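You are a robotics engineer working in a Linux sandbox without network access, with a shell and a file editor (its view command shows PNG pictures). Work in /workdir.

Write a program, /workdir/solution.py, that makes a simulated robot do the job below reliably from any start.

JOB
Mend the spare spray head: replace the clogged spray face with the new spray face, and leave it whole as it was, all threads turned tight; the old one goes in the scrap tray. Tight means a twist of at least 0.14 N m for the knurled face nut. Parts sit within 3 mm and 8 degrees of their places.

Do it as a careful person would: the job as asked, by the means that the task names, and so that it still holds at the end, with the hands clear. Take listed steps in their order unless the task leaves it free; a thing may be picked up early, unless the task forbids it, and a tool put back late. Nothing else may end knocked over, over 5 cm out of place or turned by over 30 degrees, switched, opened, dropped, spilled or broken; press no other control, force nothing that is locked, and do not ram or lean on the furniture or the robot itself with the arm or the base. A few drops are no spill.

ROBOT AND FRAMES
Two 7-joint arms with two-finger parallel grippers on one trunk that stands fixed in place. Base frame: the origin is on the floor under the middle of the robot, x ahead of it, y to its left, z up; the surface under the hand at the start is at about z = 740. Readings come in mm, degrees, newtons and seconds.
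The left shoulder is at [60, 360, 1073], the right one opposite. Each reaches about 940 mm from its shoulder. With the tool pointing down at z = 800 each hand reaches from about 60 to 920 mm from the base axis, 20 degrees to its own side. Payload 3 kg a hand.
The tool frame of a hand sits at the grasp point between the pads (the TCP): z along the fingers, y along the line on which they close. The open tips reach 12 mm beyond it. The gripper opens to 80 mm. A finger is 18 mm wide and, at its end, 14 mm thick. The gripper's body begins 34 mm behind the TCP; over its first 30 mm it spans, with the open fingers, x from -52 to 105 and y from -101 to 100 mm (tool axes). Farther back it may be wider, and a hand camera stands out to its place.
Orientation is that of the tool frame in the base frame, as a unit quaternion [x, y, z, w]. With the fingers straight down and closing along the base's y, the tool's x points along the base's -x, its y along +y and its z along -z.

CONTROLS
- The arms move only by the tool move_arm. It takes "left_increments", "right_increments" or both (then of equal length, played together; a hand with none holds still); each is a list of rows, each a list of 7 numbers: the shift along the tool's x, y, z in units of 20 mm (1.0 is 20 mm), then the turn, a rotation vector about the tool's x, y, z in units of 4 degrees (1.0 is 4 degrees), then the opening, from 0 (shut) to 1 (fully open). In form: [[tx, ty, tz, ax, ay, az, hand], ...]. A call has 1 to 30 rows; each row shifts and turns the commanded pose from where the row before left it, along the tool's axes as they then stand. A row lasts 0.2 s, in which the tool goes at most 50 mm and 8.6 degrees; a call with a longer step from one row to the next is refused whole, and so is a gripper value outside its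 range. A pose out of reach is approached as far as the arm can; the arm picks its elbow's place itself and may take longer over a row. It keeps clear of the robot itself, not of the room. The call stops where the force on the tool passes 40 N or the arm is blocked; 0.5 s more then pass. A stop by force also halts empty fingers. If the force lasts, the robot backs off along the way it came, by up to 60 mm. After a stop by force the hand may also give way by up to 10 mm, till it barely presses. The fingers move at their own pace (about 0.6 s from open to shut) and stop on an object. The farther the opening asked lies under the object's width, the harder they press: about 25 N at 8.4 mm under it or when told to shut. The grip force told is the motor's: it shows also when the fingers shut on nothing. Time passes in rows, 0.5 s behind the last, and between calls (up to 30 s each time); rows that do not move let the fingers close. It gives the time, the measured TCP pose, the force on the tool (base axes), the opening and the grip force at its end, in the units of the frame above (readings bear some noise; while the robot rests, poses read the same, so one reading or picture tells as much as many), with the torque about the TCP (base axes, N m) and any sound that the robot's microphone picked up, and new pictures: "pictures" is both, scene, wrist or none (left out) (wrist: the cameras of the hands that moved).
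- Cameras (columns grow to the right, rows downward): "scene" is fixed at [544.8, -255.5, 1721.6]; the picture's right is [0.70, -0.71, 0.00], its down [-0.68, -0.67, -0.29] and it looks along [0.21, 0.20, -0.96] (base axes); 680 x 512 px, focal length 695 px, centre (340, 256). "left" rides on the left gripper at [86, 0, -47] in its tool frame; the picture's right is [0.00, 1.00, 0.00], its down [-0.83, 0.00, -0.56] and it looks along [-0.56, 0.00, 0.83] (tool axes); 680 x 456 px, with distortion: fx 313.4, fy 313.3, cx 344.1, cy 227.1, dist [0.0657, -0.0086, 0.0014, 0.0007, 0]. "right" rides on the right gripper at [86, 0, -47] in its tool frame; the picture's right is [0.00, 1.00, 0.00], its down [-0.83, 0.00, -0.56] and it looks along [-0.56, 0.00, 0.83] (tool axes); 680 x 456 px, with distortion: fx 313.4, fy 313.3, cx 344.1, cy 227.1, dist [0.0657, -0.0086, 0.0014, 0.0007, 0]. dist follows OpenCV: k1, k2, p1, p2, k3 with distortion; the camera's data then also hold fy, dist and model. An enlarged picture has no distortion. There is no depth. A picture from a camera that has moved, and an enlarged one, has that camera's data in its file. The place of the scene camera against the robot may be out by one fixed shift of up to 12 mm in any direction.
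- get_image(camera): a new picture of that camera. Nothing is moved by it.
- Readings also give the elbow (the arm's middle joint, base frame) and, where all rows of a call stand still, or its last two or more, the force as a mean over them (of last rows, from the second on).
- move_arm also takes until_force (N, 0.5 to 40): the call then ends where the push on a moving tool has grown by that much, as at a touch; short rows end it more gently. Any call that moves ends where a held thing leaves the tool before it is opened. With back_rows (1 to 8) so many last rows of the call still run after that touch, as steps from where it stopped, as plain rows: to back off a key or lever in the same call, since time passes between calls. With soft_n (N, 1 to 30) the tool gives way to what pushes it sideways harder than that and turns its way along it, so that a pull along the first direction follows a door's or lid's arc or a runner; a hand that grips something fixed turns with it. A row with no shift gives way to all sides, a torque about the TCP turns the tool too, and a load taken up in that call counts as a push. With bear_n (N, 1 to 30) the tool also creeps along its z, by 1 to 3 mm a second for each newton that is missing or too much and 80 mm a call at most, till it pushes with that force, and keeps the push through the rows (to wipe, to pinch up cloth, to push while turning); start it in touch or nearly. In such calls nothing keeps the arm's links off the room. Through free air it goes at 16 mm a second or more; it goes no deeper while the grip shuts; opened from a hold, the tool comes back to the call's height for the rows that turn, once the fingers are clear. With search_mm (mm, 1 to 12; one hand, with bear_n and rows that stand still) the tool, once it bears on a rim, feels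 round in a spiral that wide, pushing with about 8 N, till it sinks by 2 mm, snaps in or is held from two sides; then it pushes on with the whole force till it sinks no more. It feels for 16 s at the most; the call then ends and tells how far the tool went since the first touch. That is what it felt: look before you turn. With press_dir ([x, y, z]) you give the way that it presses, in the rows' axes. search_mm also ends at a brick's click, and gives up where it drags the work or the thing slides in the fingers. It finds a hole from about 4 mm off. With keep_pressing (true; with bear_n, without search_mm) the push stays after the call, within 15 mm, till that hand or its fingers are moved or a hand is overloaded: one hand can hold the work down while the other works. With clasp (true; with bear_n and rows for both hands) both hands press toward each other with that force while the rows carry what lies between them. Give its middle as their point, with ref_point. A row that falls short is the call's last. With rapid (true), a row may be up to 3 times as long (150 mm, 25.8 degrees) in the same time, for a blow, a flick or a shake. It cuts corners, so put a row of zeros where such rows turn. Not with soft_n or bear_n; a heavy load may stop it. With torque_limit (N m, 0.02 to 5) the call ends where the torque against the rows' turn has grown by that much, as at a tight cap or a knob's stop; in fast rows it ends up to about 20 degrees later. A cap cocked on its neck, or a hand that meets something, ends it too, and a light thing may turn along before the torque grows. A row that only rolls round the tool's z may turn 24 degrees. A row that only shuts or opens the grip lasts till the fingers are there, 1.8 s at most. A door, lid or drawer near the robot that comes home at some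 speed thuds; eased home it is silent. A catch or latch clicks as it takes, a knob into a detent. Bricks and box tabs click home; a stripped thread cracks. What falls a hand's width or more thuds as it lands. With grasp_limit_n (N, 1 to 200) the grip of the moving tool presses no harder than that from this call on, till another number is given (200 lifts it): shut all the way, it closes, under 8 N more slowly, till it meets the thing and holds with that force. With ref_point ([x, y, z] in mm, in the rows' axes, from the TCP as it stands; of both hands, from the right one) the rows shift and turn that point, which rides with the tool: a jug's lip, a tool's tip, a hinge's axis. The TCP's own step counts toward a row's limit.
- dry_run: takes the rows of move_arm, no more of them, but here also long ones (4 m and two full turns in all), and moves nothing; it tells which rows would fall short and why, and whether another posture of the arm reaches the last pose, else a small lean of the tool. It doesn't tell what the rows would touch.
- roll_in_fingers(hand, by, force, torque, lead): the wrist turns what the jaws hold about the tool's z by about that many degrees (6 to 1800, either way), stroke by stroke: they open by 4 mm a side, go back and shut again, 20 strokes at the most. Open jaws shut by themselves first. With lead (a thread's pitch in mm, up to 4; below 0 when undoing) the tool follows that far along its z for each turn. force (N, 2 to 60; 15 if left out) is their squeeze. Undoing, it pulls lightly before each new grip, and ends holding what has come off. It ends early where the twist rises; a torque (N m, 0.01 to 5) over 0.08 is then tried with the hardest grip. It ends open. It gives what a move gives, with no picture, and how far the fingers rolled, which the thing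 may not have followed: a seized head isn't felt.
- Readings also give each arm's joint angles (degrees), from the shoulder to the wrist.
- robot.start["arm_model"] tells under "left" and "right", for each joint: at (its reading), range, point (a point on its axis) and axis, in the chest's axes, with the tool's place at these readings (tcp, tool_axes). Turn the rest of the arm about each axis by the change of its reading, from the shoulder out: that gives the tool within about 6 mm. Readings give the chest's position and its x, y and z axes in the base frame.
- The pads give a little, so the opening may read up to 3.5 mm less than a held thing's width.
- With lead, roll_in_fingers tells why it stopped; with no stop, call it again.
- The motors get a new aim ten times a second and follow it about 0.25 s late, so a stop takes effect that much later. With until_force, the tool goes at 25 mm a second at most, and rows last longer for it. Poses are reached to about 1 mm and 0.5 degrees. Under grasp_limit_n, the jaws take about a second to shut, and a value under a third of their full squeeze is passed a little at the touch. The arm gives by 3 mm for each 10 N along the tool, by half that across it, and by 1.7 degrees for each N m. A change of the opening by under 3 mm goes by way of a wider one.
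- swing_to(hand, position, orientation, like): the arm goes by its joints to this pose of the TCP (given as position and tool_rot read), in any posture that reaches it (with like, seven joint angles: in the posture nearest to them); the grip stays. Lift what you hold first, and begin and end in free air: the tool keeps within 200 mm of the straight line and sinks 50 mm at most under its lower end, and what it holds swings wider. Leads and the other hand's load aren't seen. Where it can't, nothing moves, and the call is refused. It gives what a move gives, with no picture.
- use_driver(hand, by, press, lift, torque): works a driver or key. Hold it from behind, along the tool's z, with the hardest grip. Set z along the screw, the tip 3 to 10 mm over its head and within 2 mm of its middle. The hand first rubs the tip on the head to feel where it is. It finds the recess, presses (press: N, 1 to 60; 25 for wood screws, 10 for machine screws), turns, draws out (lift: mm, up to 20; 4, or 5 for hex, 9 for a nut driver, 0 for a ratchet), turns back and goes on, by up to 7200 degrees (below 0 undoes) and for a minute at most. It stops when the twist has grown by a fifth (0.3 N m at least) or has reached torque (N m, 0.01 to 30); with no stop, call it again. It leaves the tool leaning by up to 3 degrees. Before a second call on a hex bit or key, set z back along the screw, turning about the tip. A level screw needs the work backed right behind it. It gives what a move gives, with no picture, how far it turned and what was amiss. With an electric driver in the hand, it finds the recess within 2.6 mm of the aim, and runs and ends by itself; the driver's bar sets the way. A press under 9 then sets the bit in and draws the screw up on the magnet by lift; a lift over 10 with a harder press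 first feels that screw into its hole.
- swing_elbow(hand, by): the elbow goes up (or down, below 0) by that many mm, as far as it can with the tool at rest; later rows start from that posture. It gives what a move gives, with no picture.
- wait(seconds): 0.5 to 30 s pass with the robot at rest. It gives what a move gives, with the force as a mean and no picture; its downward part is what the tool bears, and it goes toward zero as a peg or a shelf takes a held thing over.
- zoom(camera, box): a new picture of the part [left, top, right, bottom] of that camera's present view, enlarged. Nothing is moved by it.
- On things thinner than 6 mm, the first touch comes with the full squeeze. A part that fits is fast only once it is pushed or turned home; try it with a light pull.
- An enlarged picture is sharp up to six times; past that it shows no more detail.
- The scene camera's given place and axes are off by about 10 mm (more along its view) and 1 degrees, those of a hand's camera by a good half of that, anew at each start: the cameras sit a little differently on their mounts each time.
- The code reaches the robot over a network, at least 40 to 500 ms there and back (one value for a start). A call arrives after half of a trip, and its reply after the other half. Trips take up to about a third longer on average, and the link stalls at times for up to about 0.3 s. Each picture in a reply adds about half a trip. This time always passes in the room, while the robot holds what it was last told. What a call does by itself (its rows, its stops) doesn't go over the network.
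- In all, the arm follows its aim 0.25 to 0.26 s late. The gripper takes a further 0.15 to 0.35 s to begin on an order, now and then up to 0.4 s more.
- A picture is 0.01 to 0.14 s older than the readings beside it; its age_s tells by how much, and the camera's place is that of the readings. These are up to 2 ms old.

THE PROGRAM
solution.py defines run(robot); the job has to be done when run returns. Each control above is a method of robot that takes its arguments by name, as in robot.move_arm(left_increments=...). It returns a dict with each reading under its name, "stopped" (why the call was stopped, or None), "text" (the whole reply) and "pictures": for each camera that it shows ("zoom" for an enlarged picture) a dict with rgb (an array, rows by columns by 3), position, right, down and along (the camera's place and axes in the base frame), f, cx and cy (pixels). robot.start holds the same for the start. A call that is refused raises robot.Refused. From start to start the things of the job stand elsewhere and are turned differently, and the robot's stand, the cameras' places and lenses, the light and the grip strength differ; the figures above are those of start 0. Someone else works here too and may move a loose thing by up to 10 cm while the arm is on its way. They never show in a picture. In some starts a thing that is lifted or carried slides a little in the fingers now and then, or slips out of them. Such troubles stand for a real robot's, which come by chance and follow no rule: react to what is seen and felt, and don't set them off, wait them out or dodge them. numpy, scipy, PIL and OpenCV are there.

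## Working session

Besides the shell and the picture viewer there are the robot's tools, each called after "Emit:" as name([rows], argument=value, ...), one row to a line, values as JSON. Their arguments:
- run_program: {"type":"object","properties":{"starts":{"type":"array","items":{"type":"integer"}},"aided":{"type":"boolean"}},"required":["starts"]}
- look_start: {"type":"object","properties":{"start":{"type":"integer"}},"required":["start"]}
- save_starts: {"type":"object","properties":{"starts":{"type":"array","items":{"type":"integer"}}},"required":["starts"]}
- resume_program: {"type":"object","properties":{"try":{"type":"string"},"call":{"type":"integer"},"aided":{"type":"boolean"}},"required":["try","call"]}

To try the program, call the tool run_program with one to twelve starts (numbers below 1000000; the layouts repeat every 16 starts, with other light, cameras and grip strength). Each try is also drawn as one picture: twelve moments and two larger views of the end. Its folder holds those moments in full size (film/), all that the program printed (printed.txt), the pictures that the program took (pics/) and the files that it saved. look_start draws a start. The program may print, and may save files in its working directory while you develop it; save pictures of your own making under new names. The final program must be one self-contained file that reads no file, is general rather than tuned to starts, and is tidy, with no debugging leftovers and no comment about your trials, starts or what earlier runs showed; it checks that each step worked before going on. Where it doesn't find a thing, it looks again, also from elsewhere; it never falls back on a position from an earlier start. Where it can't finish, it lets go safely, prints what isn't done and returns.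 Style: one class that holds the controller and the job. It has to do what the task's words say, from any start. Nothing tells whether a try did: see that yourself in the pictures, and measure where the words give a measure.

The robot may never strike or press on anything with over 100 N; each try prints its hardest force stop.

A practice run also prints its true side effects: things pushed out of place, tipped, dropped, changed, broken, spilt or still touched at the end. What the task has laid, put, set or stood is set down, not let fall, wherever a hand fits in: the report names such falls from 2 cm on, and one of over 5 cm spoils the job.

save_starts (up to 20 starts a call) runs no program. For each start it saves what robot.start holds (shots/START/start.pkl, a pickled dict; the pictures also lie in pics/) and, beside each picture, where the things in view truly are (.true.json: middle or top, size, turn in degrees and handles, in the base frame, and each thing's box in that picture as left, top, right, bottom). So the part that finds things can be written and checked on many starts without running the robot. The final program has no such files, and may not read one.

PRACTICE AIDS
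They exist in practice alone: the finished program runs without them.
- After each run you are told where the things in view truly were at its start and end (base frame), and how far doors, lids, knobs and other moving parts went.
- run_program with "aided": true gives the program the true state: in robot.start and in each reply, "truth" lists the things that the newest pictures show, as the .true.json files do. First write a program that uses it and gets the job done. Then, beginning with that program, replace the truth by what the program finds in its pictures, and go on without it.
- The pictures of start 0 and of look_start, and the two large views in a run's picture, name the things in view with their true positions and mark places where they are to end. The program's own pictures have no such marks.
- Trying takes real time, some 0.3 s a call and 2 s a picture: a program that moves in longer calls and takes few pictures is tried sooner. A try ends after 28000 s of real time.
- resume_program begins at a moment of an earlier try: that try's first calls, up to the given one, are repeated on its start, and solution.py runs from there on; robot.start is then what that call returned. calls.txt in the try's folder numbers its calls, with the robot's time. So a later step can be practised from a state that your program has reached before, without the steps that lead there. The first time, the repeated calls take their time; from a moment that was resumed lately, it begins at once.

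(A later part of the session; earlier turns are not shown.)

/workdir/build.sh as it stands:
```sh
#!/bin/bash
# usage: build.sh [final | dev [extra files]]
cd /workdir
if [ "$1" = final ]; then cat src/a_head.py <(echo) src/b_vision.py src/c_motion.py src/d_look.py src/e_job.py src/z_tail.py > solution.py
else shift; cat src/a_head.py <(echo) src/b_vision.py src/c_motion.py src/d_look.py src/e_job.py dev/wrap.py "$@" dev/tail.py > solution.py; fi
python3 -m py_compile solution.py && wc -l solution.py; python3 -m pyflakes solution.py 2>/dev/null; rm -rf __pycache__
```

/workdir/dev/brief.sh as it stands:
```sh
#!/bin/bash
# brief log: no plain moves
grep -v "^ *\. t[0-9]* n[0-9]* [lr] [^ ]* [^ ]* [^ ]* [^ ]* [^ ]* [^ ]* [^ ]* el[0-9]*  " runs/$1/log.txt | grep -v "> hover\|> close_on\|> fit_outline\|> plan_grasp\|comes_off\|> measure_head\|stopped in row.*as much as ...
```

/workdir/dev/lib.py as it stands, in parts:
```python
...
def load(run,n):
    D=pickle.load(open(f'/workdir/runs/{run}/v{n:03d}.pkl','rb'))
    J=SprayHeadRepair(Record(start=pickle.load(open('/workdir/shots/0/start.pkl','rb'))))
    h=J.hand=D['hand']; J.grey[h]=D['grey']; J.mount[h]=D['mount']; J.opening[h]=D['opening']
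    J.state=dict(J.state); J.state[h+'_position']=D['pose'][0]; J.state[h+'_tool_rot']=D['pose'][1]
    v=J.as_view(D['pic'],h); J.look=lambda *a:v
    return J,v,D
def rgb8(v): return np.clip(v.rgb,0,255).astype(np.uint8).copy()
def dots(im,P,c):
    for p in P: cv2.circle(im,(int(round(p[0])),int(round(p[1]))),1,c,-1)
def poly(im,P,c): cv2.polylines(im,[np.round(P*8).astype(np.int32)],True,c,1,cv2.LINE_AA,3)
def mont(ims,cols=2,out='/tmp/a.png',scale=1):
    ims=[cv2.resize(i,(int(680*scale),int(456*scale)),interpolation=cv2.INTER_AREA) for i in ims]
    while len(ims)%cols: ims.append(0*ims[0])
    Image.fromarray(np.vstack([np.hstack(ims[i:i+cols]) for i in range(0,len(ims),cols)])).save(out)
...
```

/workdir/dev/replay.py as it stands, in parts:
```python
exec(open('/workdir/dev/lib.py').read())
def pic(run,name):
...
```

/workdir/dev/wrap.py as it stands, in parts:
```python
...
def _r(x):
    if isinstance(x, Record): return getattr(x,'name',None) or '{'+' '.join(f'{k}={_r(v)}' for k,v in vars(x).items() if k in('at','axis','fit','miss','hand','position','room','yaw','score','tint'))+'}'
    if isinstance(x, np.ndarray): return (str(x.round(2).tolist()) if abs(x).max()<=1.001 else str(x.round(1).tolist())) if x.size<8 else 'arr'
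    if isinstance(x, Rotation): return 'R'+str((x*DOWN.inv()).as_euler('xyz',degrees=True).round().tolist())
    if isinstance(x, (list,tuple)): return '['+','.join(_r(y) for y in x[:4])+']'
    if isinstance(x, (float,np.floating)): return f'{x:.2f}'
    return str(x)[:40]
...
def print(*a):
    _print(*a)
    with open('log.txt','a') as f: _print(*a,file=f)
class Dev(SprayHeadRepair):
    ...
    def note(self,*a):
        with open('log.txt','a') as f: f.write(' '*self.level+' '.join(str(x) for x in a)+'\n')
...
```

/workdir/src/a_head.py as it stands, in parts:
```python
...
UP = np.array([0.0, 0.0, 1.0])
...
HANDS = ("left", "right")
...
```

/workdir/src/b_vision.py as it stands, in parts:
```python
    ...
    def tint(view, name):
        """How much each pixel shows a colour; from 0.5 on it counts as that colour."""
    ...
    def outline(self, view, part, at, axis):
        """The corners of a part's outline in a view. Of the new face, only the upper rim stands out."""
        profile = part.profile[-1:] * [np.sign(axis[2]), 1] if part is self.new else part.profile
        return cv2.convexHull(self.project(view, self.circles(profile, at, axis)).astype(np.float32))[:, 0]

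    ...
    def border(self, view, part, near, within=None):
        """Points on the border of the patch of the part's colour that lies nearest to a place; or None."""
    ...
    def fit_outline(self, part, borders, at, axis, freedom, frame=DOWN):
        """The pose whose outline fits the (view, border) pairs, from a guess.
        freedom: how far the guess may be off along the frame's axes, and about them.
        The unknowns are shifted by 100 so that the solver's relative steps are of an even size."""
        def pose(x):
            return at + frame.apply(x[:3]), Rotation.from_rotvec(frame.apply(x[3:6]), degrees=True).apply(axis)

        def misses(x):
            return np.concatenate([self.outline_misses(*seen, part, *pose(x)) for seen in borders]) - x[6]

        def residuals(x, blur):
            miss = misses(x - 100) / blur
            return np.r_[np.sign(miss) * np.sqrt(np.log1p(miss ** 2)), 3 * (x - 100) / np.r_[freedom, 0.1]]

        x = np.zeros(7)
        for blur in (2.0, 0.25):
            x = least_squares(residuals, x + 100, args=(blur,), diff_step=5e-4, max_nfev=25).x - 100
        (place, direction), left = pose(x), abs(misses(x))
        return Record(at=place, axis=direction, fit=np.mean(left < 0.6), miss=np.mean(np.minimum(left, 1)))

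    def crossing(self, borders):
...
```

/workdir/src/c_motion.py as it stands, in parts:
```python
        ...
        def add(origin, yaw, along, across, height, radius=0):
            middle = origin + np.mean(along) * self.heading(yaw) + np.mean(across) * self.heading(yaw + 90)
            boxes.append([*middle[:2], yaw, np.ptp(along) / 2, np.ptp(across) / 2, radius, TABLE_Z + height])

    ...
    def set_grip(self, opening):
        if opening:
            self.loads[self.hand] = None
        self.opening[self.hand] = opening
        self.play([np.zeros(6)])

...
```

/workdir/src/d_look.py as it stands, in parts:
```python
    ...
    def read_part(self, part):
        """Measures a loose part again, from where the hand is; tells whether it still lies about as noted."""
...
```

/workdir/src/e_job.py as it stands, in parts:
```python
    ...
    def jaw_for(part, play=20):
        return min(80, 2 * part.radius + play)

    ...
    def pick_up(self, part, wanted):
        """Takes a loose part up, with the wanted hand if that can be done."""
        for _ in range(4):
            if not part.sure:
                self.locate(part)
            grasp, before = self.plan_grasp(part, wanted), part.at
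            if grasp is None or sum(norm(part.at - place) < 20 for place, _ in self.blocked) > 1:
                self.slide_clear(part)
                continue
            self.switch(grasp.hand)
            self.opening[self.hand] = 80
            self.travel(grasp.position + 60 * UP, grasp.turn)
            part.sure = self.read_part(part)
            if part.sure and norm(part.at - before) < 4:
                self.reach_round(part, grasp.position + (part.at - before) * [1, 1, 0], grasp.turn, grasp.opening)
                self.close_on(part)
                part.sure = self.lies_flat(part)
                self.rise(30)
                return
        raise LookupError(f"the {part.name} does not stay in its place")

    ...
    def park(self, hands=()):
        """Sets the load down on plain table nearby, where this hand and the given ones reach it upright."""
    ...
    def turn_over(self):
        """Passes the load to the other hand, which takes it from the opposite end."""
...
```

```bash
cd /workdir; dev/brief.sh 038_start97 140 | sed -n '/DROP/,$p' | grep "examine\|likely" | head -8; grep -o "knurled f\[[^]]*\]y[-0-9]*t[0-9]*" runs/038_start97/log.txt | tail -2
cat > /tmp/t3.py <<'EOF'
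exec(open('/workdir/dev/lib.py').read())
import re
run='038_start97'; t=open(f'/workdir/runs/{run}/log.txt').read(); t=t[t.index('DROP'):]
ns=[int(n) for n in re.findall(r'view (\d+)',t)]; ims=[]
for n in ns:
    J,v,D=load(run,n)
    if n in ns[:4] or 'dist' in D['pic']:
        im=rgb8(v); cv2.putText(im,f'{n}',(5,30),0,1,(255,255,0),2); ims.append(im)
mont(ims[:9],3,scale=.7)
EOF
python3 /tmp/t3.py
```

```text
  > examine knurled face nut [611.0, -49.7, 830.0]
  < examine False [599.0, -50.6, 862.5][-0.0, 0.01, 1.0] true knurled f[168, -143, 57]y16t89 
  < likely_places [[656.0, -60.0, 750.5],[628.0, -96.0, 750.5]]  
  > examine knurled face nut [656.0, -60.0, 750.5]
  < examine False [599.0, -50.6, 862.5][-0.0, 0.01, 1.0] true knurled f[168, -143, 57]y16t89 
  > examine knurled face nut [628.0, -96.0, 750.5]
  < examine False [599.0, -50.6, 862.5][-0.0, 0.01, 1.0] true knurled f[168, -143, 57]y16t89 
  > examine knurled face nut [611.0, -49.7, 830.0]
knurled f[168, -143, 57]y16t89
knurled f[168, -143, 57]y16t89
```

View /tmp/a.png

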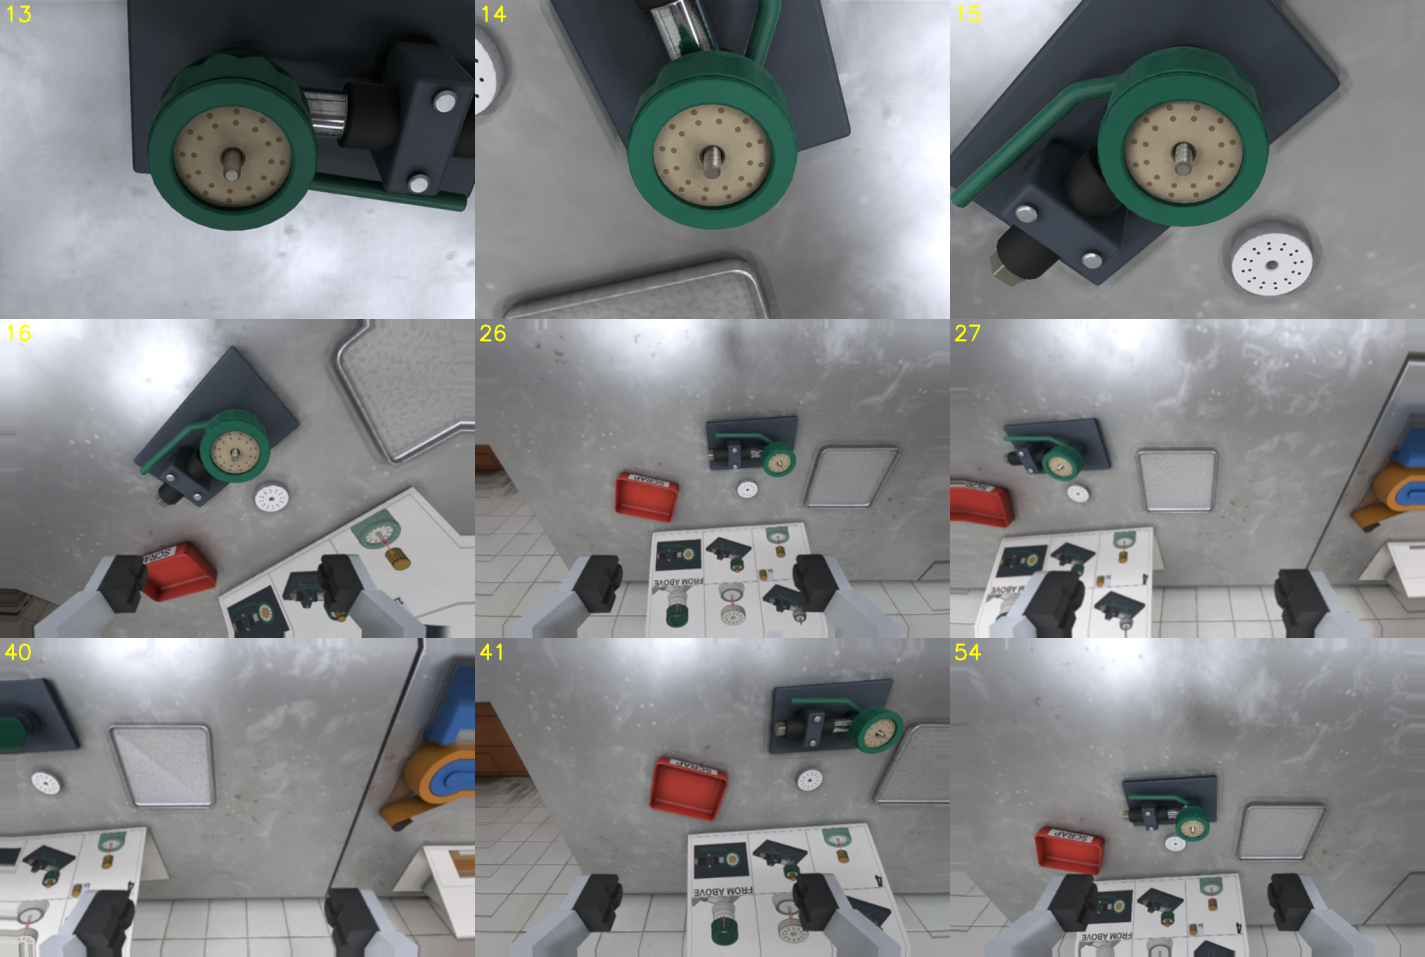

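```bash
cd /workdir; cat > dev/exp_drop2.py <<'EOF'

# practice only: lets parts go in mid-carry; sometimes turns the old face over
_done=set(); _rng=[]
def _R(self):
    if not _rng: _rng.append(np.random.default_rng(int(abs(self.robot.start['left_position'][0]*1000+self.grey['left'].sum()*7))))
    return _rng[0]
_follow=Dev.follow
def _f(self,poses,step=40.0,hold=0,**o):
    if self.load and step==32 and len(poses)>3:
        part=self.load.part; key=(part.name,self.new.on_head or part is self.new)
        if key not in _done:
            _done.add(key); rng=_R(self)
            ks=[k for k in range(1,len(poses)+1) if norm((poses[k-1][0]-self.head)[:2])>60]
            if ks and rng.random()<0.7:
                _follow(self,poses[:rng.choice(ks)],step)
                self.note('DROP',part.name,_r(part.at-self.head))
                self.set_grip(self.jaw_for(part,14)); part.sure=False
                raise LookupError(f'test drop of the {part.name}')
    return _follow(self,poses,step,hold,**o)
Dev.follow=_f
_take_off=Dev.take_off
def _t(self,part):
    _take_off(self,part)
    if part is self.old and _R(self).random()<0.4:
        _done.add((part.name,False)); self.turn_over(); self.park(HANDS); part.sure=False
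        raise LookupError('test flip of the old face')
Dev.take_off=_t
EOF
./build.sh dev dev/exp_drop2.py
```

```text
1528 solution.py
```

Emit:
run_program(starts=[112,113,114,115,118,119,122,125], aided=true)

```text
start 112: the program ran to its end; ended at 572 s after 331 calls; force stops 0; side effects: none; picture: runs/039_start112/film.png
truly, at the start (base frame, mm): spare spray valve middle [690.0, -105.0, 791.0], turned -81.0 degrees; new spray face middle [833.0, -25.0, 746.0], turned 1.0 degrees; bumper ring middle [683.0, -66.0, 820.0], turned -81.0 degrees; knurled face nut middle [683.0, -66.0, 840.0], turned -81.0 degrees; clogged spray face middle [683.0, -66.0, 824.0], turned -81.0 degrees; scrap top [819.0, -314.0, 744.0], turned -118.0 degrees; spare parts pan middle [805.0, 150.0, 747.0], turned -90.0 degrees
truly, at the end (base frame, mm): spare spray valve middle [688.0, -105.0, 791.0], turned -80.0 degrees; new spray face middle [682.0, -66.0, 824.0], turned -112.0 degrees; bumper ring middle [681.0, -65.0, 820.0], turned -80.0 degrees; knurled face nut middle [681.0, -65.0, 840.0], turned -136.0 degrees; clogged spray face middle [830.0, -318.0, 750.0], turned 80.0 degrees; scrap top [819.0, -314.0, 744.0], turned -118.0 degrees; blue tape gun middle [764.0, 645.0, 769.0], turned 5.0 degrees
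Trying again: test drop of the knurled face nut.
Trying again: test drop of the bumper ring.
Trying again: test flip of the old face.
Trying again: the clogged spray face has left the fingers.
Trying again: test drop of the new spray face.
Trying again: the bumper ring has left the fingers.

start 113: the program ran to its end; ended at 594 s after 301 calls; force stops 0; side effects: none; picture: runs/039_start113/film.png
truly, at the start (base frame, mm): spare spray valve middle [613.0, -89.0, 791.0], turned -86.0 degrees; new spray face middle [731.0, -86.0, 746.0], turned -29.0 degrees; bumper ring middle [610.0, -49.0, 820.0], turned -86.0 degrees; knurled face nut middle [610.0, -49.0, 840.0], turned -86.0 degrees; clogged spray face middle [610.0, -49.0, 824.0], turned -86.0 degrees; scrap top [752.0, -329.0, 744.0], turned -106.0 degrees; spare parts pan middle [705.0, 150.0, 747.0], turned -90.0 degrees; scrap tray middle [752.0, -329.0, 756.0], turned -106.0 degrees
truly, at the end (base frame, mm): spare spray valve middle [612.0, -88.0, 791.0], turned -85.0 degrees; new spray face middle [608.0, -49.0, 824.0], turned -180.0 degrees; bumper ring middle [608.0, -49.0, 820.0], turned -86.0 degrees; knurled face nut middle [608.0, -49.0, 840.0], turned -8.0 degrees; clogged spray face middle [751.0, -326.0, 750.0], turned 134.0 degrees; scrap top [752.0, -329.0, 744.0], turned -106.0 degrees; blue tape gun middle [664.0, 645.0, 769.0], turned 5.0 degrees; scrap tray middle [752.0, -329.0, 756.0], turned -106.0 degrees
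truly, parts that move: brown carton back bottom flap turns from 90 (shut) to 0 (open) degrees: 0 at the start, 0 to 0 on the way, 0 at the end
Trying again: test drop of the knurled face nut.
Trying again: test flip of the old face.
Trying again: the clogged spray face is not seen in the tray.
Trying again: test drop of the bumper ring.

start 114: the program ran to its end; ended at 617 s after 321 calls; force stops 0; side effects: none; picture: runs/039_start114/film.png
truly, at the start (base frame, mm): spare spray valve middle [712.0, 36.0, 791.0], turned -125.0 degrees; new spray face middle [695.0, 229.0, 746.0], turned -14.0 degrees; bumper ring middle [735.0, 68.0, 820.0], turned -125.0 degrees; knurled face nut middle [735.0, 68.0, 840.0], turned -125.0 degrees; clogged spray face middle [735.0, 68.0, 824.0], turned -125.0 degrees; scrap top [800.0, -240.0, 744.0], turned -112.0 degrees; spare parts pan middle [805.0, 250.0, 747.0], turned -90.0 degrees
truly, at the end (base frame, mm): spare spray valve middle [712.0, 37.0, 791.0], turned -124.0 degrees; new spray face middle [734.0, 70.0, 824.0], turned -49.0 degrees; bumper ring middle [734.0, 70.0, 820.0], turned -115.0 degrees; knurled face nut middle [734.0, 70.0, 840.0], turned 25.0 degrees; clogged spray face middle [808.0, -240.0, 750.0], turned -165.0 degrees; scrap top [800.0, -240.0, 744.0], turned -112.0 degrees
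Trying again: the knurled face nut has left the fingers.
Trying again: test drop of the bumper ring.
Trying again: test drop of the new spray face.
Trying again: test drop of the bumper ring.

start 115: the program ran to its end; ended at 1204 s after 520 calls; force stops 0; side effects: none; picture: runs/039_start115/film.png
truly, at the start (base frame, mm): spare spray valve middle [706.0, 19.0, 791.0], turned -112.0 degrees; new spray face middle [793.0, 285.0, 750.0], turned 161.0 degrees; bumper ring middle [720.0, 56.0, 820.0], turned -112.0 degrees; knurled face nut middle [720.0, 56.0, 840.0], turned -112.0 degrees; clogged spray face middle [720.0, 56.0, 824.0], turned -112.0 degrees; scrap top [779.0, -205.0, 744.0], turned -76.0 degrees; spare parts pan middle [755.0, 250.0, 747.0], turned -90.0 degrees; scrap tray middle [779.0, -205.0, 756.0], turned -76.0 degrees
truly, at the end (base frame, mm): spare spray valve middle [706.0, 19.0, 791.0], turned -112.0 degrees; new spray face middle [721.0, 56.0, 824.0], turned 163.0 degrees; bumper ring middle [644.0, 40.0, 766.0], turned -110.0 degrees; knurled face nut middle [580.0, 120.0, 750.0], turned 65.0 degrees; clogged spray face middle [785.0, -205.0, 750.0], turned 32.0 degrees; scrap top [779.0, -205.0, 744.0], turned -76.0 degrees; blue tape gun middle [714.0, 745.0, 769.0], turned 5.0 degrees
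Trying again: test drop of the bumper ring.
Trying again: test drop of the clogged spray face.
Trying again: the fingers missed the new spray face.
Trying again: test drop of the new spray face.
Trying again: the bumper ring does not stay in its place.
Trying again: the bumper ring does not stay in its place.
Trying again: the bumper ring does not stay in its place.
Trying again: the bumper ring does not stay in its place.
Trying again: the bumper ring does not stay in its place.
Trying again: the bumper ring does not stay in its place.
Trying again: the bumper ring does not stay in its place.
Trying again: the bumper ring does not stay in its place.
Trying again: the bumper ring does not stay in its place.
Trying again: the bumper ring does not stay in its place.
Trying again: the bumper ring does not stay in its place.
Trying again: the bumper ring does not stay in its place.
Stopped: it went wrong too often. Not done: fit the bumper ring; turn the nut tight.

start 118: the program ran to its end; ended at 616 s after 328 calls; force stops 0; side effects: none; picture: runs/039_start118/film.png
truly, at the start (base frame, mm): spare spray valve middle [654.0, 12.0, 791.0], turned -92.0 degrees; new spray face middle [776.0, 40.0, 746.0], turned 25.0 degrees; bumper ring middle [655.0, 52.0, 820.0], turned -92.0 degrees; knurled face nut middle [655.0, 52.0, 840.0], turned -92.0 degrees; clogged spray face middle [655.0, 52.0, 824.0], turned -92.0 degrees; scrap top [743.0, -182.0, 744.0], turned -97.0 degrees; spare parts pan middle [705.0, 250.0, 747.0], turned -90.0 degrees; scrap tray middle [743.0, -182.0, 756.0], turned -97.0 degrees
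truly, at the end (base frame, mm): spare spray valve middle [653.0, 12.0, 791.0], turned -92.0 degrees; new spray face middle [655.0, 52.0, 824.0], turned 98.0 degrees; bumper ring middle [655.0, 52.0, 820.0], turned -60.0 degrees; knurled face nut middle [655.0, 52.0, 840.0], turned -52.0 degrees; clogged spray face middle [747.0, -179.0, 750.0], turned -81.0 degrees; scrap top [743.0, -182.0, 744.0], turned -97.0 degrees; blue tape gun middle [663.0, 745.0, 769.0], turned 5.0 degrees; spare parts pan middle [705.0, 250.0, 747.0], turned -90.0 degrees
Trying again: test drop of the knurled face nut.
Trying again: test drop of the clogged spray face.
Trying again: test drop of the new spray face.
Trying again: test drop of the bumper ring.
Trying again: test drop of the knurled face nut.

start 119: the program ran to its end; ended at 611 s after 311 calls; force stops 0; side effects: none; picture: runs/039_start119/film.png
truly, at the start (base frame, mm): spare spray valve middle [725.0, 65.0, 791.0], turned -123.0 degrees; new spray face middle [766.0, 349.0, 750.0], turned -165.0 degrees; bumper ring middle [747.0, 98.0, 820.0], turned -123.0 degrees; knurled face nut middle [747.0, 98.0, 840.0], turned -123.0 degrees; clogged spray face middle [747.0, 98.0, 824.0], turned -123.0 degrees; scrap top [794.0, -183.0, 744.0], turned -86.0 degrees; scrap tray middle [794.0, -183.0, 756.0], turned -86.0 degrees; spare parts pan middle [755.0, 300.0, 747.0], turned -90.0 degrees
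truly, at the end (base frame, mm): spare spray valve middle [725.0, 65.0, 791.0], turned -122.0 degrees; new spray face middle [747.0, 98.0, 824.0], turned -119.0 degrees; bumper ring middle [746.0, 99.0, 820.0], turned -95.0 degrees; knurled face nut middle [746.0, 99.0, 840.0], turned -125.0 degrees; clogged spray face middle [801.0, -184.0, 750.0], turned 84.0 degrees; scrap top [794.0, -183.0, 744.0], turned -86.0 degrees; spare parts pan middle [755.0, 300.0, 747.0], turned -90.0 degrees
Trying again: test flip of the old face.
Trying again: test drop of the new spray face.
Trying again: the bumper ring has left the fingers.
Trying again: test drop of the knurled face nut.

start 122: the program ran to its end; ended at 548 s after 294 calls; force stops 0; side effects: none; picture: runs/039_start122/film.png
truly, at the start (base frame, mm): spare spray valve middle [789.0, 97.0, 791.0], turned -78.0 degrees; new spray face middle [654.0, 91.0, 746.0], turned 0.0 degrees; bumper ring middle [780.0, 136.0, 820.0], turned -78.0 degrees; knurled face nut middle [780.0, 136.0, 840.0], turned -78.0 degrees; clogged spray face middle [780.0, 136.0, 824.0], turned -78.0 degrees; scrap top [760.0, -133.0, 744.0], turned -76.0 degrees; scrap tray middle [760.0, -133.0, 756.0], turned -76.0 degrees; spare parts pan middle [755.0, 300.0, 747.0], turned -90.0 degrees
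truly, at the end (base frame, mm): spare spray valve middle [789.0, 97.0, 791.0], turned -78.0 degrees; new spray face middle [781.0, 137.0, 824.0], turned -43.0 degrees; bumper ring middle [781.0, 136.0, 820.0], turned -35.0 degrees; knurled face nut middle [781.0, 136.0, 840.0], turned -145.0 degrees; clogged spray face middle [767.0, -133.0, 750.0], turned 81.0 degrees; scrap top [760.0, -133.0, 744.0], turned -76.0 degrees; spare parts pan middle [755.0, 300.0, 747.0], turned -90.0 degrees
Trying again: test drop of the knurled face nut.
Trying again: test flip of the old face.
Trying again: test drop of the new spray face.
Trying again: the fingers met something at the new spray face.
Trying again: the fingers met something at the new spray face.

start 125: the program ran to its end; ended at 954 s after 389 calls; force stops 0; side effects: sh clogged was dropped, not set down; picture: runs/039_start125/film.png
truly, at the start (base frame, mm): spare spray valve middle [666.0, -79.0, 791.0], turned -52.0 degrees; new spray face middle [708.0, 144.0, 750.0], turned 89.0 degrees; bumper ring middle [642.0, -47.0, 820.0], turned -52.0 degrees; knurled face nut middle [642.0, -47.0, 840.0], turned -52.0 degrees; clogged spray face middle [642.0, -47.0, 824.0], turned -52.0 degrees; scrap top [749.0, -323.0, 744.0], turned -106.0 degrees; spare parts pan middle [755.0, 150.0, 747.0], turned -90.0 degrees; scrap tray middle [749.0, -323.0, 756.0], turned -106.0 degrees
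truly, at the end (base frame, mm): spare spray valve middle [666.0, -79.0, 791.0], turned -52.0 degrees; new spray face middle [708.0, 144.0, 750.0], turned 89.0 degrees; bumper ring middle [519.0, -140.0, 754.0], turned -52.0 degrees; knurled face nut middle [560.0, 100.0, 750.0], turned 178.0 degrees; clogged spray face middle [731.0, -215.0, 746.0], turned 70.0 degrees; scrap top [749.0, -324.0, 744.0], turned -105.0 degrees; blue tape gun middle [713.0, 645.0, 769.0], turned 5.0 degrees; scrap tray middle [749.0, -324.0, 756.0], turned -105.0 degrees
Trying again: test drop of the bumper ring.
Trying again: test drop of the clogged spray face.
Trying again: the clogged spray face does not stay in its place.
Trying again: the clogged spray face does not stay in its place.
Trying again: the clogged spray face does not stay in its place.
Trying again: the clogged spray face does not stay in its place.
Trying again: the clogged spray face does not stay in its place.
Trying again: the clogged spray face does not stay in its place.
Trying again: the clogged spray face does not stay in its place.
Trying again: the clogged spray face does not stay in its place.
Trying again: the clogged spray face does not stay in its place.
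Trying again: the clogged spray face does not stay in its place.
Trying again: the clogged spray face does not stay in its place.
Stopped: it went wrong too often. Not done: put the clogged face in the scrap tray; fit the new face; fit the bumper ring; turn the nut tight.
```

```bash
cd /workdir; F='map_table\|find_tray\|survey\|SWING\|likely\|view\|> fit_outline\|> read_\|> examine\|> locate\|< read_outline'
echo 115; dev/brief.sh 039_start115 140 | sed -n '/> fit_ring/,$p' | grep -v "$F" | awk '/fit_outline/{l=$0;next}{if(l&&/read_part/)print l; l="";print}' | head -14
echo 125; dev/brief.sh 039_start125 140 | sed -n '/DROP clogged/,$p' | grep -v "$F" | awk '/fit_outline/{l=$0;next}{if(l&&/read_part/)print l; l="";print}' | head -16
echo 113; dev/brief.sh 039_start113 140 | grep -B4 -A8 "not seen in the tray" | grep -v "$F" | head -10
cat > /tmp/t3.py <<'EOF'
exec(open('/workdir/dev/lib.py').read())
import re
ims=[]
for run,key in (('039_start115','> fit_ring'),('039_start125','DROP clogged')):
    t=open(f'/workdir/runs/{run}/log.txt').read(); t=t[t.index(key):]; t=t[:t.index('does not stay')]
    ns=[int(n) for n in re.findall(r'view (\d+)',t)]
    for n in ns[:3]+ns[-1:]:
        J,v,D=load(run,n); im=rgb8(v); cv2.putText(im,f'{run} {n}',(5,30),0,1,(255,255,0),2); ims.append(im)
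mont(ims,4,scale=.5)
EOF
python3 /tmp/t3.py
```

```text
115
> fit_ring bumper ring
 > fetch bumper ring
  > pick_up bumper ring left
   < plan_grasp {hand=left position=[642.7, 40.9, 769.8] room=3.51}  
    < fit_outline {at=[644.7, 40.2, 766.2] axis=[-0.43, 0.15, 0.89] fit=0.51 miss=0.59}  
   < read_part False [644.3, 40.4, 766.2][-0.43, 0.15, 0.89] true bumper ri[644, 40, 766]y-110t28 
    < examine True [644.1, 40.4, 766.1][-0.43, 0.15, 0.89] true bumper ri[644, 40, 766]y-110t28 
   < plan_grasp {hand=left position=[642.5, 41.0, 769.7] room=3.46}  
    < fit_outline {at=[645.0, 40.4, 766.1] axis=[-0.42, 0.17, 0.89] fit=0.49 miss=0.61}  
   < read_part False [644.1, 40.4, 766.1][-0.43, 0.15, 0.89] true bumper ri[644, 40, 766]y-110t28 
    < examine True [644.2, 40.4, 766.1][-0.42, 0.16, 0.89] true bumper ri[644, 40, 766]y-110t28 
   < plan_grasp {hand=left position=[642.7, 41.0, 769.7] room=3.43}  
    < fit_outline {at=[645.3, 39.9, 766.1] axis=[-0.43, 0.13, 0.89] fit=0.47 miss=0.59}  
   < read_part False [644.2, 40.4, 766.1][-0.42, 0.16, 0.89] true bumper ri[644, 40, 766]y-110t28 
125
  DROP clogged spray face [50.8, -125.6, 4.6]
Trying again: test drop of the clogged spray face.
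> recover clogged spray face
  < examine True [731.4, -213.9, 746.0][-0.0, -0.0, -1.0] true clogged s[731, -215, 746]y70t180 
> scrap clogged spray face
 > pick_up clogged spray face right
  < plan_grasp {hand=right position=[731.4, -213.9, 753.6] room=4.47}  
   < fit_outline {at=[732.0, -215.1, 746.0] axis=[0.0, 0.0, -1.0] fit=0.54 miss=0.55}  
  < read_part False [731.4, -213.9, 746.0][-0.0, -0.0, -1.0] true clogged s[731, -215, 746]y70t180 
   < examine True [731.3, -213.6, 746.0][-0.0, -0.0, -1.0] true clogged s[731, -215, 746]y70t180 
  < plan_grasp {hand=right position=[731.3, -213.6, 753.6] room=4.19}  
   < fit_outline {at=[731.8, -215.0, 746.0] axis=[0.0, 0.0, -1.0] fit=0.52 miss=0.56}  
  < read_part False [731.3, -213.6, 746.0][-0.0, -0.0, -1.0] true clogged s[731, -215, 746]y70t180 
   < examine True [731.5, -213.6, 746.0][-0.0, -0.0, -1.0] true clogged s[731, -215, 746]y70t180 
  < plan_grasp {hand=right position=[731.5, -213.6, 753.6] room=4.30}  
   < fit_outline {at=[731.9, -215.0, 746.0] axis=[-0.0, 0.0, -1.0] fit=0.52 miss=0.57}  
113
  < fit_outline {at=[756.5, -331.7, 750.0] axis=[-0.0, -0.0, -1.0] fit=0.63 miss=0.42}  
 < read_part False [757.9, -331.9, 750.0][-0.0, -0.0, -1.0] true clogged s[758, -332, 750]y134t180 
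Trying again: the clogged spray face is not seen in the tray.
> recover clogged spray face
    < fit_outline {at=[755.4, -331.5, 752.9] axis=[0.19, -0.22, -0.96] fit=0.60 miss=0.49}  
    < fit_outline {at=[755.6, -331.1, 747.5] axis=[0.87, -0.36, 0.34] fit=0.49 miss=0.57}  
```

View /tmp/a.png

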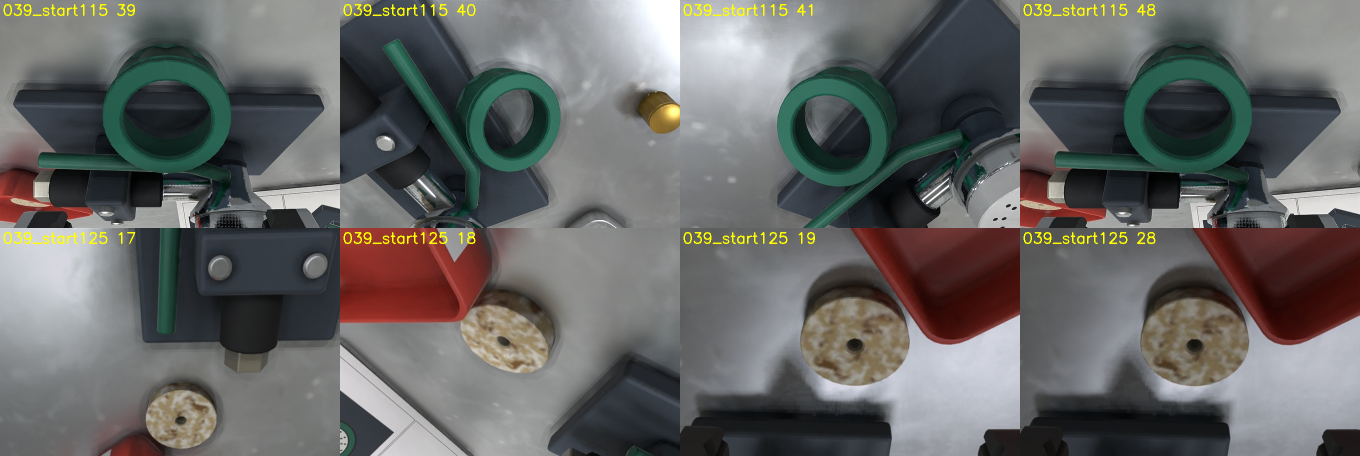

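```bash
cd /workdir; python3 - <<'EOF'
import glob
def anyf(old,new):
    fs=[p for p in glob.glob('/workdir/src/*.py') if old in open(p).read()]; assert len(fs)==1,(old,fs)
    s=open(fs[0]).read(); assert s.count(old)==1; open(fs[0],'w').write(s.replace(old,new))
anyf('''        return Record(at=place, axis=direction, fit=np.mean(left < 0.6), miss=np.mean(np.minimum(left, 1)))
''','''        return Record(at=place, axis=direction, fit=np.mean(left < (1.2 if part is self.old else 0.6)),
                      miss=np.mean(np.minimum(left, 1)))
''')
anyf('''        """Takes a loose part up, with the wanted hand if that can be done."""
        for _ in range(4):
''','''        """Takes a loose part up, with the wanted hand if that can be done. Its place is checked by a last look,
        or, where that look is hindered, by finding it in the same place twice."""
        earlier = np.inf
        for _ in range(4):
''')
anyf('''            part.sure = self.read_part(part)
''','''            part.sure, earlier = self.read_part(part) or norm(before - earlier) < 3, before
''')
EOF
cat > /tmp/t6.py <<'EOF'
exec(open('/workdir/dev/lib.py').read())
for n in (19,28):
    J,v,D=load('039_start125',n); J.old.at=np.array([731.4,-213.9,746.]); J.old.axis=-UP; J.plate=None
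    b=J.border(v,J.old,J.old.at); print(J.fit_outline(J.old,[(v,b)],J.old.at,-UP,[10,10,.05,.2,.2,10]), J.read_part(J.old))
EOF
python3 /tmp/t6.py; ./build.sh dev dev/exp_drop2.py; awk 'length>120' src/*.py
```

```text
namespace(at=array([ 732.04, -215.18,  746.  ]), axis=array([-0.,  0., -1.]), fit=np.float64(0.6474820143884892), miss=np.float64(0.5492990488129209)) False
namespace(at=array([ 732.99, -216.85,  746.  ]), axis=array([-0.,  0., -1.]), fit=np.float64(0.5539568345323741), miss=np.float64(0.7400572016999256)) False
1531 solution.py
```

Emit:
run_program(starts=[115,125,116,117,120,121,123,126], aided=true)

```text
start 115: the program ran to its end; ended at 915 s after 444 calls; force stops 0; side effects: none; picture: runs/040_start115/film.png
truly, at the start (base frame, mm): spare spray valve middle [706.0, 19.0, 791.0], turned -112.0 degrees; new spray face middle [793.0, 285.0, 750.0], turned 161.0 degrees; bumper ring middle [720.0, 56.0, 820.0], turned -112.0 degrees; knurled face nut middle [720.0, 56.0, 840.0], turned -112.0 degrees; clogged spray face middle [720.0, 56.0, 824.0], turned -112.0 degrees; scrap top [779.0, -205.0, 744.0], turned -76.0 degrees; spare parts pan middle [755.0, 250.0, 747.0], turned -90.0 degrees; scrap tray middle [779.0, -205.0, 756.0], turned -76.0 degrees
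truly, at the end (base frame, mm): spare spray valve middle [706.0, 19.0, 791.0], turned -112.0 degrees; new spray face middle [721.0, 56.0, 824.0], turned 175.0 degrees; bumper ring middle [720.0, 56.0, 820.0], turned -6.0 degrees; knurled face nut middle [720.0, 56.0, 840.0], turned 143.0 degrees; clogged spray face middle [784.0, -207.0, 750.0], turned -48.0 degrees; scrap top [779.0, -205.0, 744.0], turned -76.0 degrees
Trying again: the bumper ring has left the fingers.
Trying again: test drop of the clogged spray face.
Trying again: test drop of the new spray face.
Trying again: the new spray face does not go onto the head.
Trying again: test drop of the bumper ring.
Trying again: test drop of the knurled face nut.

start 125: the program ran to its end; ended at 670 s after 322 calls; force stops 0; side effects: none; picture: runs/040_start125/film.png
truly, at the start (base frame, mm): spare spray valve middle [666.0, -79.0, 791.0], turned -52.0 degrees; new spray face middle [708.0, 144.0, 750.0], turned 89.0 degrees; bumper ring middle [642.0, -47.0, 820.0], turned -52.0 degrees; knurled face nut middle [642.0, -47.0, 840.0], turned -52.0 degrees; clogged spray face middle [642.0, -47.0, 824.0], turned -52.0 degrees; scrap top [749.0, -323.0, 744.0], turned -106.0 degrees; spare parts pan middle [755.0, 150.0, 747.0], turned -90.0 degrees; scrap tray middle [749.0, -323.0, 756.0], turned -106.0 degrees
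truly, at the end (base frame, mm): spare spray valve middle [666.0, -79.0, 791.0], turned -52.0 degrees; new spray face middle [642.0, -47.0, 824.0], turned 17.0 degrees; bumper ring middle [642.0, -47.0, 820.0], turned -100.0 degrees; knurled face nut middle [642.0, -47.0, 840.0], turned 24.0 degrees; clogged spray face middle [756.0, -327.0, 750.0], turned 50.0 degrees; scrap top [749.0, -323.0, 744.0], turned -106.0 degrees; blue tape gun middle [713.0, 645.0, 769.0], turned 5.0 degrees; scrap tray middle [749.0, -323.0, 756.0], turned -106.0 degrees
Trying again: test drop of the bumper ring.
Trying again: test drop of the clogged spray face.
Trying again: test drop of the new spray face.
Trying again: test drop of the bumper ring.
Trying again: test drop of the knurled face nut.

start 116: the program ran to its end; ended at 655 s after 315 calls; force stops 0; side effects: none; picture: runs/040_start116/film.png
truly, at the start (base frame, mm): spare spray valve middle [744.0, 125.0, 791.0], turned -83.0 degrees; new spray face middle [640.0, 273.0, 746.0], turned -14.0 degrees; bumper ring middle [739.0, 165.0, 820.0], turned -83.0 degrees; knurled face nut middle [739.0, 165.0, 840.0], turned -83.0 degrees; clogged spray face middle [739.0, 165.0, 824.0], turned -83.0 degrees; scrap top [776.0, -76.0, 744.0], turned -73.0 degrees; scrap tray middle [776.0, -76.0, 756.0], turned -73.0 degrees
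truly, at the end (base frame, mm): spare spray valve middle [744.0, 125.0, 791.0], turned -83.0 degrees; new spray face middle [739.0, 165.0, 824.0], turned 40.0 degrees; bumper ring middle [739.0, 165.0, 820.0], turned -114.0 degrees; knurled face nut middle [739.0, 165.0, 840.0], turned 85.0 degrees; clogged spray face middle [781.0, -75.0, 750.0], turned -163.0 degrees; scrap top [776.0, -76.0, 744.0], turned -73.0 degrees; spare parts pan middle [755.0, 350.0, 747.0], turned -90.0 degrees
Trying again: test drop of the knurled face nut.
Trying again: test drop of the bumper ring.
Trying again: test drop of the new spray face.
Trying again: test drop of the bumper ring.

start 117: the program ran to its end; ended at 713 s after 369 calls; force stops 0; side effects: none; picture: runs/040_start117/film.png
truly, at the start (base frame, mm): spare spray valve middle [682.0, 17.0, 791.0], turned -80.0 degrees; new spray face middle [840.0, -19.0, 746.0], turned -99.0 degrees; bumper ring middle [675.0, 56.0, 820.0], turned -80.0 degrees; knurled face nut middle [675.0, 56.0, 840.0], turned -80.0 degrees; clogged spray face middle [675.0, 56.0, 824.0], turned -80.0 degrees; scrap top [787.0, -198.0, 744.0], turned -59.0 degrees; scrap tray middle [787.0, -198.0, 756.0], turned -59.0 degrees; spare parts pan middle [766.0, 250.0, 747.0], turned -91.0 degrees
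truly, at the end (base frame, mm): spare spray valve middle [681.0, 18.0, 791.0], turned -80.0 degrees; new spray face middle [674.0, 58.0, 824.0], turned 166.0 degrees; bumper ring middle [674.0, 57.0, 820.0], turned -27.0 degrees; knurled face nut middle [674.0, 57.0, 840.0], turned 74.0 degrees; clogged spray face middle [790.0, -202.0, 750.0], turned 9.0 degrees; scrap top [787.0, -198.0, 744.0], turned -59.0 degrees
Trying again: test drop of the bumper ring.
Trying again: the clogged spray face has left the fingers.
Trying again: test drop of the clogged spray face.
Trying again: the clogged spray face has left the fingers.
Trying again: test drop of the new spray face.
Trying again: test drop of the bumper ring.
Trying again: test drop of the knurled face nut.

start 120: the program ran to its end; ended at 598 s after 306 calls; force stops 0; side effects: none; picture: runs/040_start120/film.png
truly, at the start (base frame, mm): spare spray valve middle [639.0, -39.0, 791.0], turned -65.0 degrees; new spray face middle [589.0, 192.0, 746.0], turned 18.0 degrees; bumper ring middle [622.0, -3.0, 820.0], turned -65.0 degrees; knurled face nut middle [622.0, -3.0, 840.0], turned -65.0 degrees; clogged spray face middle [622.0, -3.0, 824.0], turned -65.0 degrees; scrap top [733.0, -261.0, 744.0], turned -94.0 degrees; spare parts pan middle [705.0, 200.0, 747.0], turned -90.0 degrees; scrap tray middle [733.0, -261.0, 756.0], turned -94.0 degrees
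truly, at the end (base frame, mm): spare spray valve middle [637.0, -39.0, 791.0], turned -64.0 degrees; new spray face middle [620.0, -3.0, 824.0], turned -44.0 degrees; bumper ring middle [620.0, -3.0, 820.0], turned -72.0 degrees; knurled face nut middle [620.0, -3.0, 840.0], turned 165.0 degrees; clogged spray face middle [739.0, -266.0, 750.0], turned -23.0 degrees; scrap top [733.0, -261.0, 744.0], turned -94.0 degrees; blue tape gun middle [663.0, 695.0, 769.0], turned 5.0 degrees; scrap tray middle [733.0, -261.0, 756.0], turned -94.0 degrees
Trying again: test drop of the knurled face nut.
Trying again: test drop of the bumper ring.
Trying again: test flip of the old face.
Trying again: the fingers missed the new spray face.

start 121: the program ran to its end; ended at 568 s after 277 calls; force stops 0; side effects: none; picture: runs/040_start121/film.png
truly, at the start (base frame, mm): spare spray valve middle [717.0, -41.0, 791.0], turned -65.0 degrees; new spray face middle [635.0, 110.0, 746.0], turned -30.0 degrees; bumper ring middle [700.0, -5.0, 820.0], turned -65.0 degrees; knurled face nut middle [700.0, -5.0, 840.0], turned -65.0 degrees; clogged spray face middle [700.0, -5.0, 824.0], turned -65.0 degrees; scrap top [755.0, -287.0, 744.0], turned -81.0 degrees; spare parts pan middle [755.0, 200.0, 747.0], turned -90.0 degrees; scrap tray middle [755.0, -287.0, 756.0], turned -81.0 degrees
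truly, at the end (base frame, mm): spare spray valve middle [717.0, -41.0, 791.0], turned -65.0 degrees; new spray face middle [701.0, -5.0, 824.0], turned -83.0 degrees; bumper ring middle [700.0, -5.0, 820.0], turned -56.0 degrees; knurled face nut middle [700.0, -5.0, 840.0], turned -22.0 degrees; clogged spray face middle [761.0, -290.0, 750.0], turned -65.0 degrees; scrap top [755.0, -287.0, 744.0], turned -81.0 degrees; blue tape gun middle [714.0, 695.0, 769.0], turned 5.0 degrees; scrap tray middle [755.0, -287.0, 756.0], turned -81.0 degrees
Trying again: test drop of the knurled face nut.
Trying again: test drop of the bumper ring.
Trying again: test drop of the new spray face.
Trying again: test drop of the bumper ring.

start 123: the program ran to its end; ended at 558 s after 297 calls; force stops 0; side effects: none; picture: runs/040_start123/film.png
truly, at the start (base frame, mm): spare spray valve middle [684.0, 48.0, 791.0], turned -84.0 degrees; new spray face middle [541.0, 286.0, 746.0], turned -1.0 degrees; bumper ring middle [679.0, 87.0, 820.0], turned -84.0 degrees; knurled face nut middle [679.0, 87.0, 840.0], turned -84.0 degrees; clogged spray face middle [679.0, 87.0, 824.0], turned -84.0 degrees; scrap top [680.0, -151.0, 744.0], turned -69.0 degrees; scrap tray middle [680.0, -151.0, 756.0], turned -69.0 degrees; spare parts pan middle [655.0, 300.0, 747.0], turned -90.0 degrees
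truly, at the end (base frame, mm): spare spray valve middle [683.0, 48.0, 791.0], turned -84.0 degrees; new spray face middle [679.0, 88.0, 824.0], turned -25.0 degrees; bumper ring middle [679.0, 88.0, 820.0], turned -38.0 degrees; knurled face nut middle [679.0, 88.0, 840.0], turned -44.0 degrees; clogged spray face middle [679.0, -154.0, 750.0], turned -44.0 degrees; scrap top [680.0, -151.0, 744.0], turned -69.0 degrees; spare parts pan middle [655.0, 300.0, 747.0], turned -90.0 degrees; blue tape gun middle [613.0, 795.0, 769.0], turned 5.0 degrees
Trying again: test drop of the knurled face nut.
Trying again: test drop of the bumper ring.
Trying again: test drop of the clogged spray face.
Trying again: test drop of the bumper ring.
Trying again: test drop of the knurled face nut.

start 126: the program ran to its end; ended at 617 s after 341 calls; force stops 0; side effects: none; picture: runs/040_start126/film.png
truly, at the start (base frame, mm): spare spray valve middle [650.0, 7.0, 791.0], turned -109.0 degrees; new spray face middle [789.0, 256.0, 750.0], turned 108.0 degrees; bumper ring middle [663.0, 45.0, 820.0], turned -109.0 degrees; knurled face nut middle [663.0, 45.0, 840.0], turned -109.0 degrees; clogged spray face middle [663.0, 45.0, 824.0], turned -109.0 degrees; scrap top [771.0, -202.0, 744.0], turned -83.0 degrees; spare parts pan middle [755.0, 250.0, 747.0], turned -90.0 degrees; scrap tray middle [771.0, -202.0, 756.0], turned -83.0 degrees
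truly, at the end (base frame, mm): spare spray valve middle [650.0, 7.0, 791.0], turned -109.0 degrees; new spray face middle [664.0, 45.0, 824.0], turned 117.0 degrees; bumper ring middle [663.0, 45.0, 820.0], turned -108.0 degrees; knurled face nut middle [663.0, 45.0, 840.0], turned 137.0 degrees; clogged spray face middle [776.0, -203.0, 750.0], turned 159.0 degrees; scrap top [771.0, -202.0, 744.0], turned -83.0 degrees; blue tape gun middle [714.0, 745.0, 769.0], turned 5.0 degrees
Trying again: test drop of the knurled face nut.
Trying again: test drop of the bumper ring.
Trying again: test flip of the old face.
Trying again: test drop of the new spray face.
Trying again: test drop of the bumper ring.
Trying again: test drop of the knurled face nut.
```

```bash
cd /workdir; ./build.sh final; F='map_table\|find_tray\|survey\|SWING\|likely\|view\|fit_outline\|> read_\|> examine\|> locate\|< read_outline\|MOVED'
dev/brief.sh 040_start115 150 | sed -n '/DROP new/,/> fit_ring/p' | grep -v "$F" | head -36
cat > /tmp/t6.py <<'EOF'
exec(open('/workdir/dev/lib.py').read())
ims=[]
for n in (19,28):
    J,v,D=load('039_start125',n); at=np.array([731.4,-214.6,746.])
    b=J.border(v,J.old,at); im=rgb8(v); dots(im,b,(255,0,0)); poly(im,J.outline(v,J.old,at,-UP),(255,255,0)); ims+=[im,np.repeat((J.tint(v,'tan')[...,None]>.5).astype(np.uint8)*255,3,2)]
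mont(ims,4,scale=.5)
EOF
python3 /tmp/t6.py
```

```text
1430 solution.py
  DROP new spray face [32.6, 103.1, 20.0]
Trying again: test drop of the new spray face.
> recover new spray face
  < examine False [753.3, 159.2, 850.0][0.01, -0.0, 1.0] true new spray[753, 86, 762]y-171t180 
  < examine False [753.3, 159.2, 850.0][0.01, -0.0, 1.0] true new spray[753, 86, 762]y-171t180 
  < examine False [753.3, 159.2, 850.0][0.01, -0.0, 1.0] true new spray[753, 86, 762]y-171t180 
  < examine False [753.3, 159.2, 850.0][0.01, -0.0, 1.0] true new spray[753, 86, 762]y-171t180 
  < examine True [753.3, 85.7, 761.2][-0.0, -0.0, -1.0] true new spray[753, 86, 762]y-171t180 
> fit_face new spray face
 > fetch new spray face
  > pick_up new spray face right
   < plan_grasp {hand=left position=[753.3, 85.7, 771.7] room=-5.46}  
   < read_part True [753.2, 87.2, 761.2][-0.0, -0.0, -1.0] true new spray[753, 86, 762]y-171t180 
   < close_on None offset [-5.7, 0.0, 8.5][-0.57, 0.0, 0.82] at [753.2, 87.2, 761.2] true new spray[753, 87, 762]y-171t180 
  > park [left,right]
   > set_down {hand=left position=[500.2, -39.9, 756.2] room=20}
   < set_down True  
  > pick_up new spray face right
   < plan_grasp {hand=right position=[500.9, -40.6, 753.6] room=20}  
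   < read_part True [497.8, -43.1, 746.0][-0.0, -0.0, -1.0] true new spray[498, -42, 746]y156t180 
   < close_on None offset [-0.1, -0.0, 8.2][0.0, -0.0, 1.0] at [497.8, -43.1, 746.0] true new spray[498, -42, 746]y156t180 
  > turn_over
   > point_across [540.7, 90.0, 915.0] 0
   > point_across [542.3, 8.4, 915.0] 90
   < close_on None offset [-0.2, 0.0, 7.1][0.01, -0.0, -1.0] at [542.3, 8.4, 915.0] true new spray[543, 14, 915]y0t90 
 > lower_onto_head new spray face 0 12.00 -6
  < measure_head None [720.5, 56.4, 830.0][3.04, 1.55, 1.38, -0.44, 0.41, 0.43] true spare spr[706, 19, 791]y-112t0 new spray[721, 56, 889]y170t1 bump
  > measure_load
  < measure_load None offset [0.0, 0.44, 0.98][0.01, -0.0, -1.0] at [721.2, 56.5, 889.0] true new spray[721, 56, 889]y170t1 
  > press 8 3
   . t500 n3 l 719.9,56.9,830.1 e-0.8,-0.3,-25 F-0.6,1.8,7.2 Tz-0.01 o45.9 g33.8 j26,81,-26,52,12 el1212 the left tool went since the first touch: [-0
  > press 8 3
   . t505 n3 l 720.4,56.8,830.0 e-0.7,0.2,-25 F-1.1,1.1,8.2 Tz-0.05 o45.9 g34.3 j26,81,-25,53,12 el1208 the left tool went since the first touch: [0.4
  > press 8 3
   . t512 n3 l 720.1,56.9,830.1 e-0.8,-0.3,-26 F-1.9,-0.1,7.7 Tz0.02 o45.9 g33.6 j26,81,-25,52,11 el1208 the left tool went since the first touch: [-0
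Trying again: the new spray face does not go onto the head.
```

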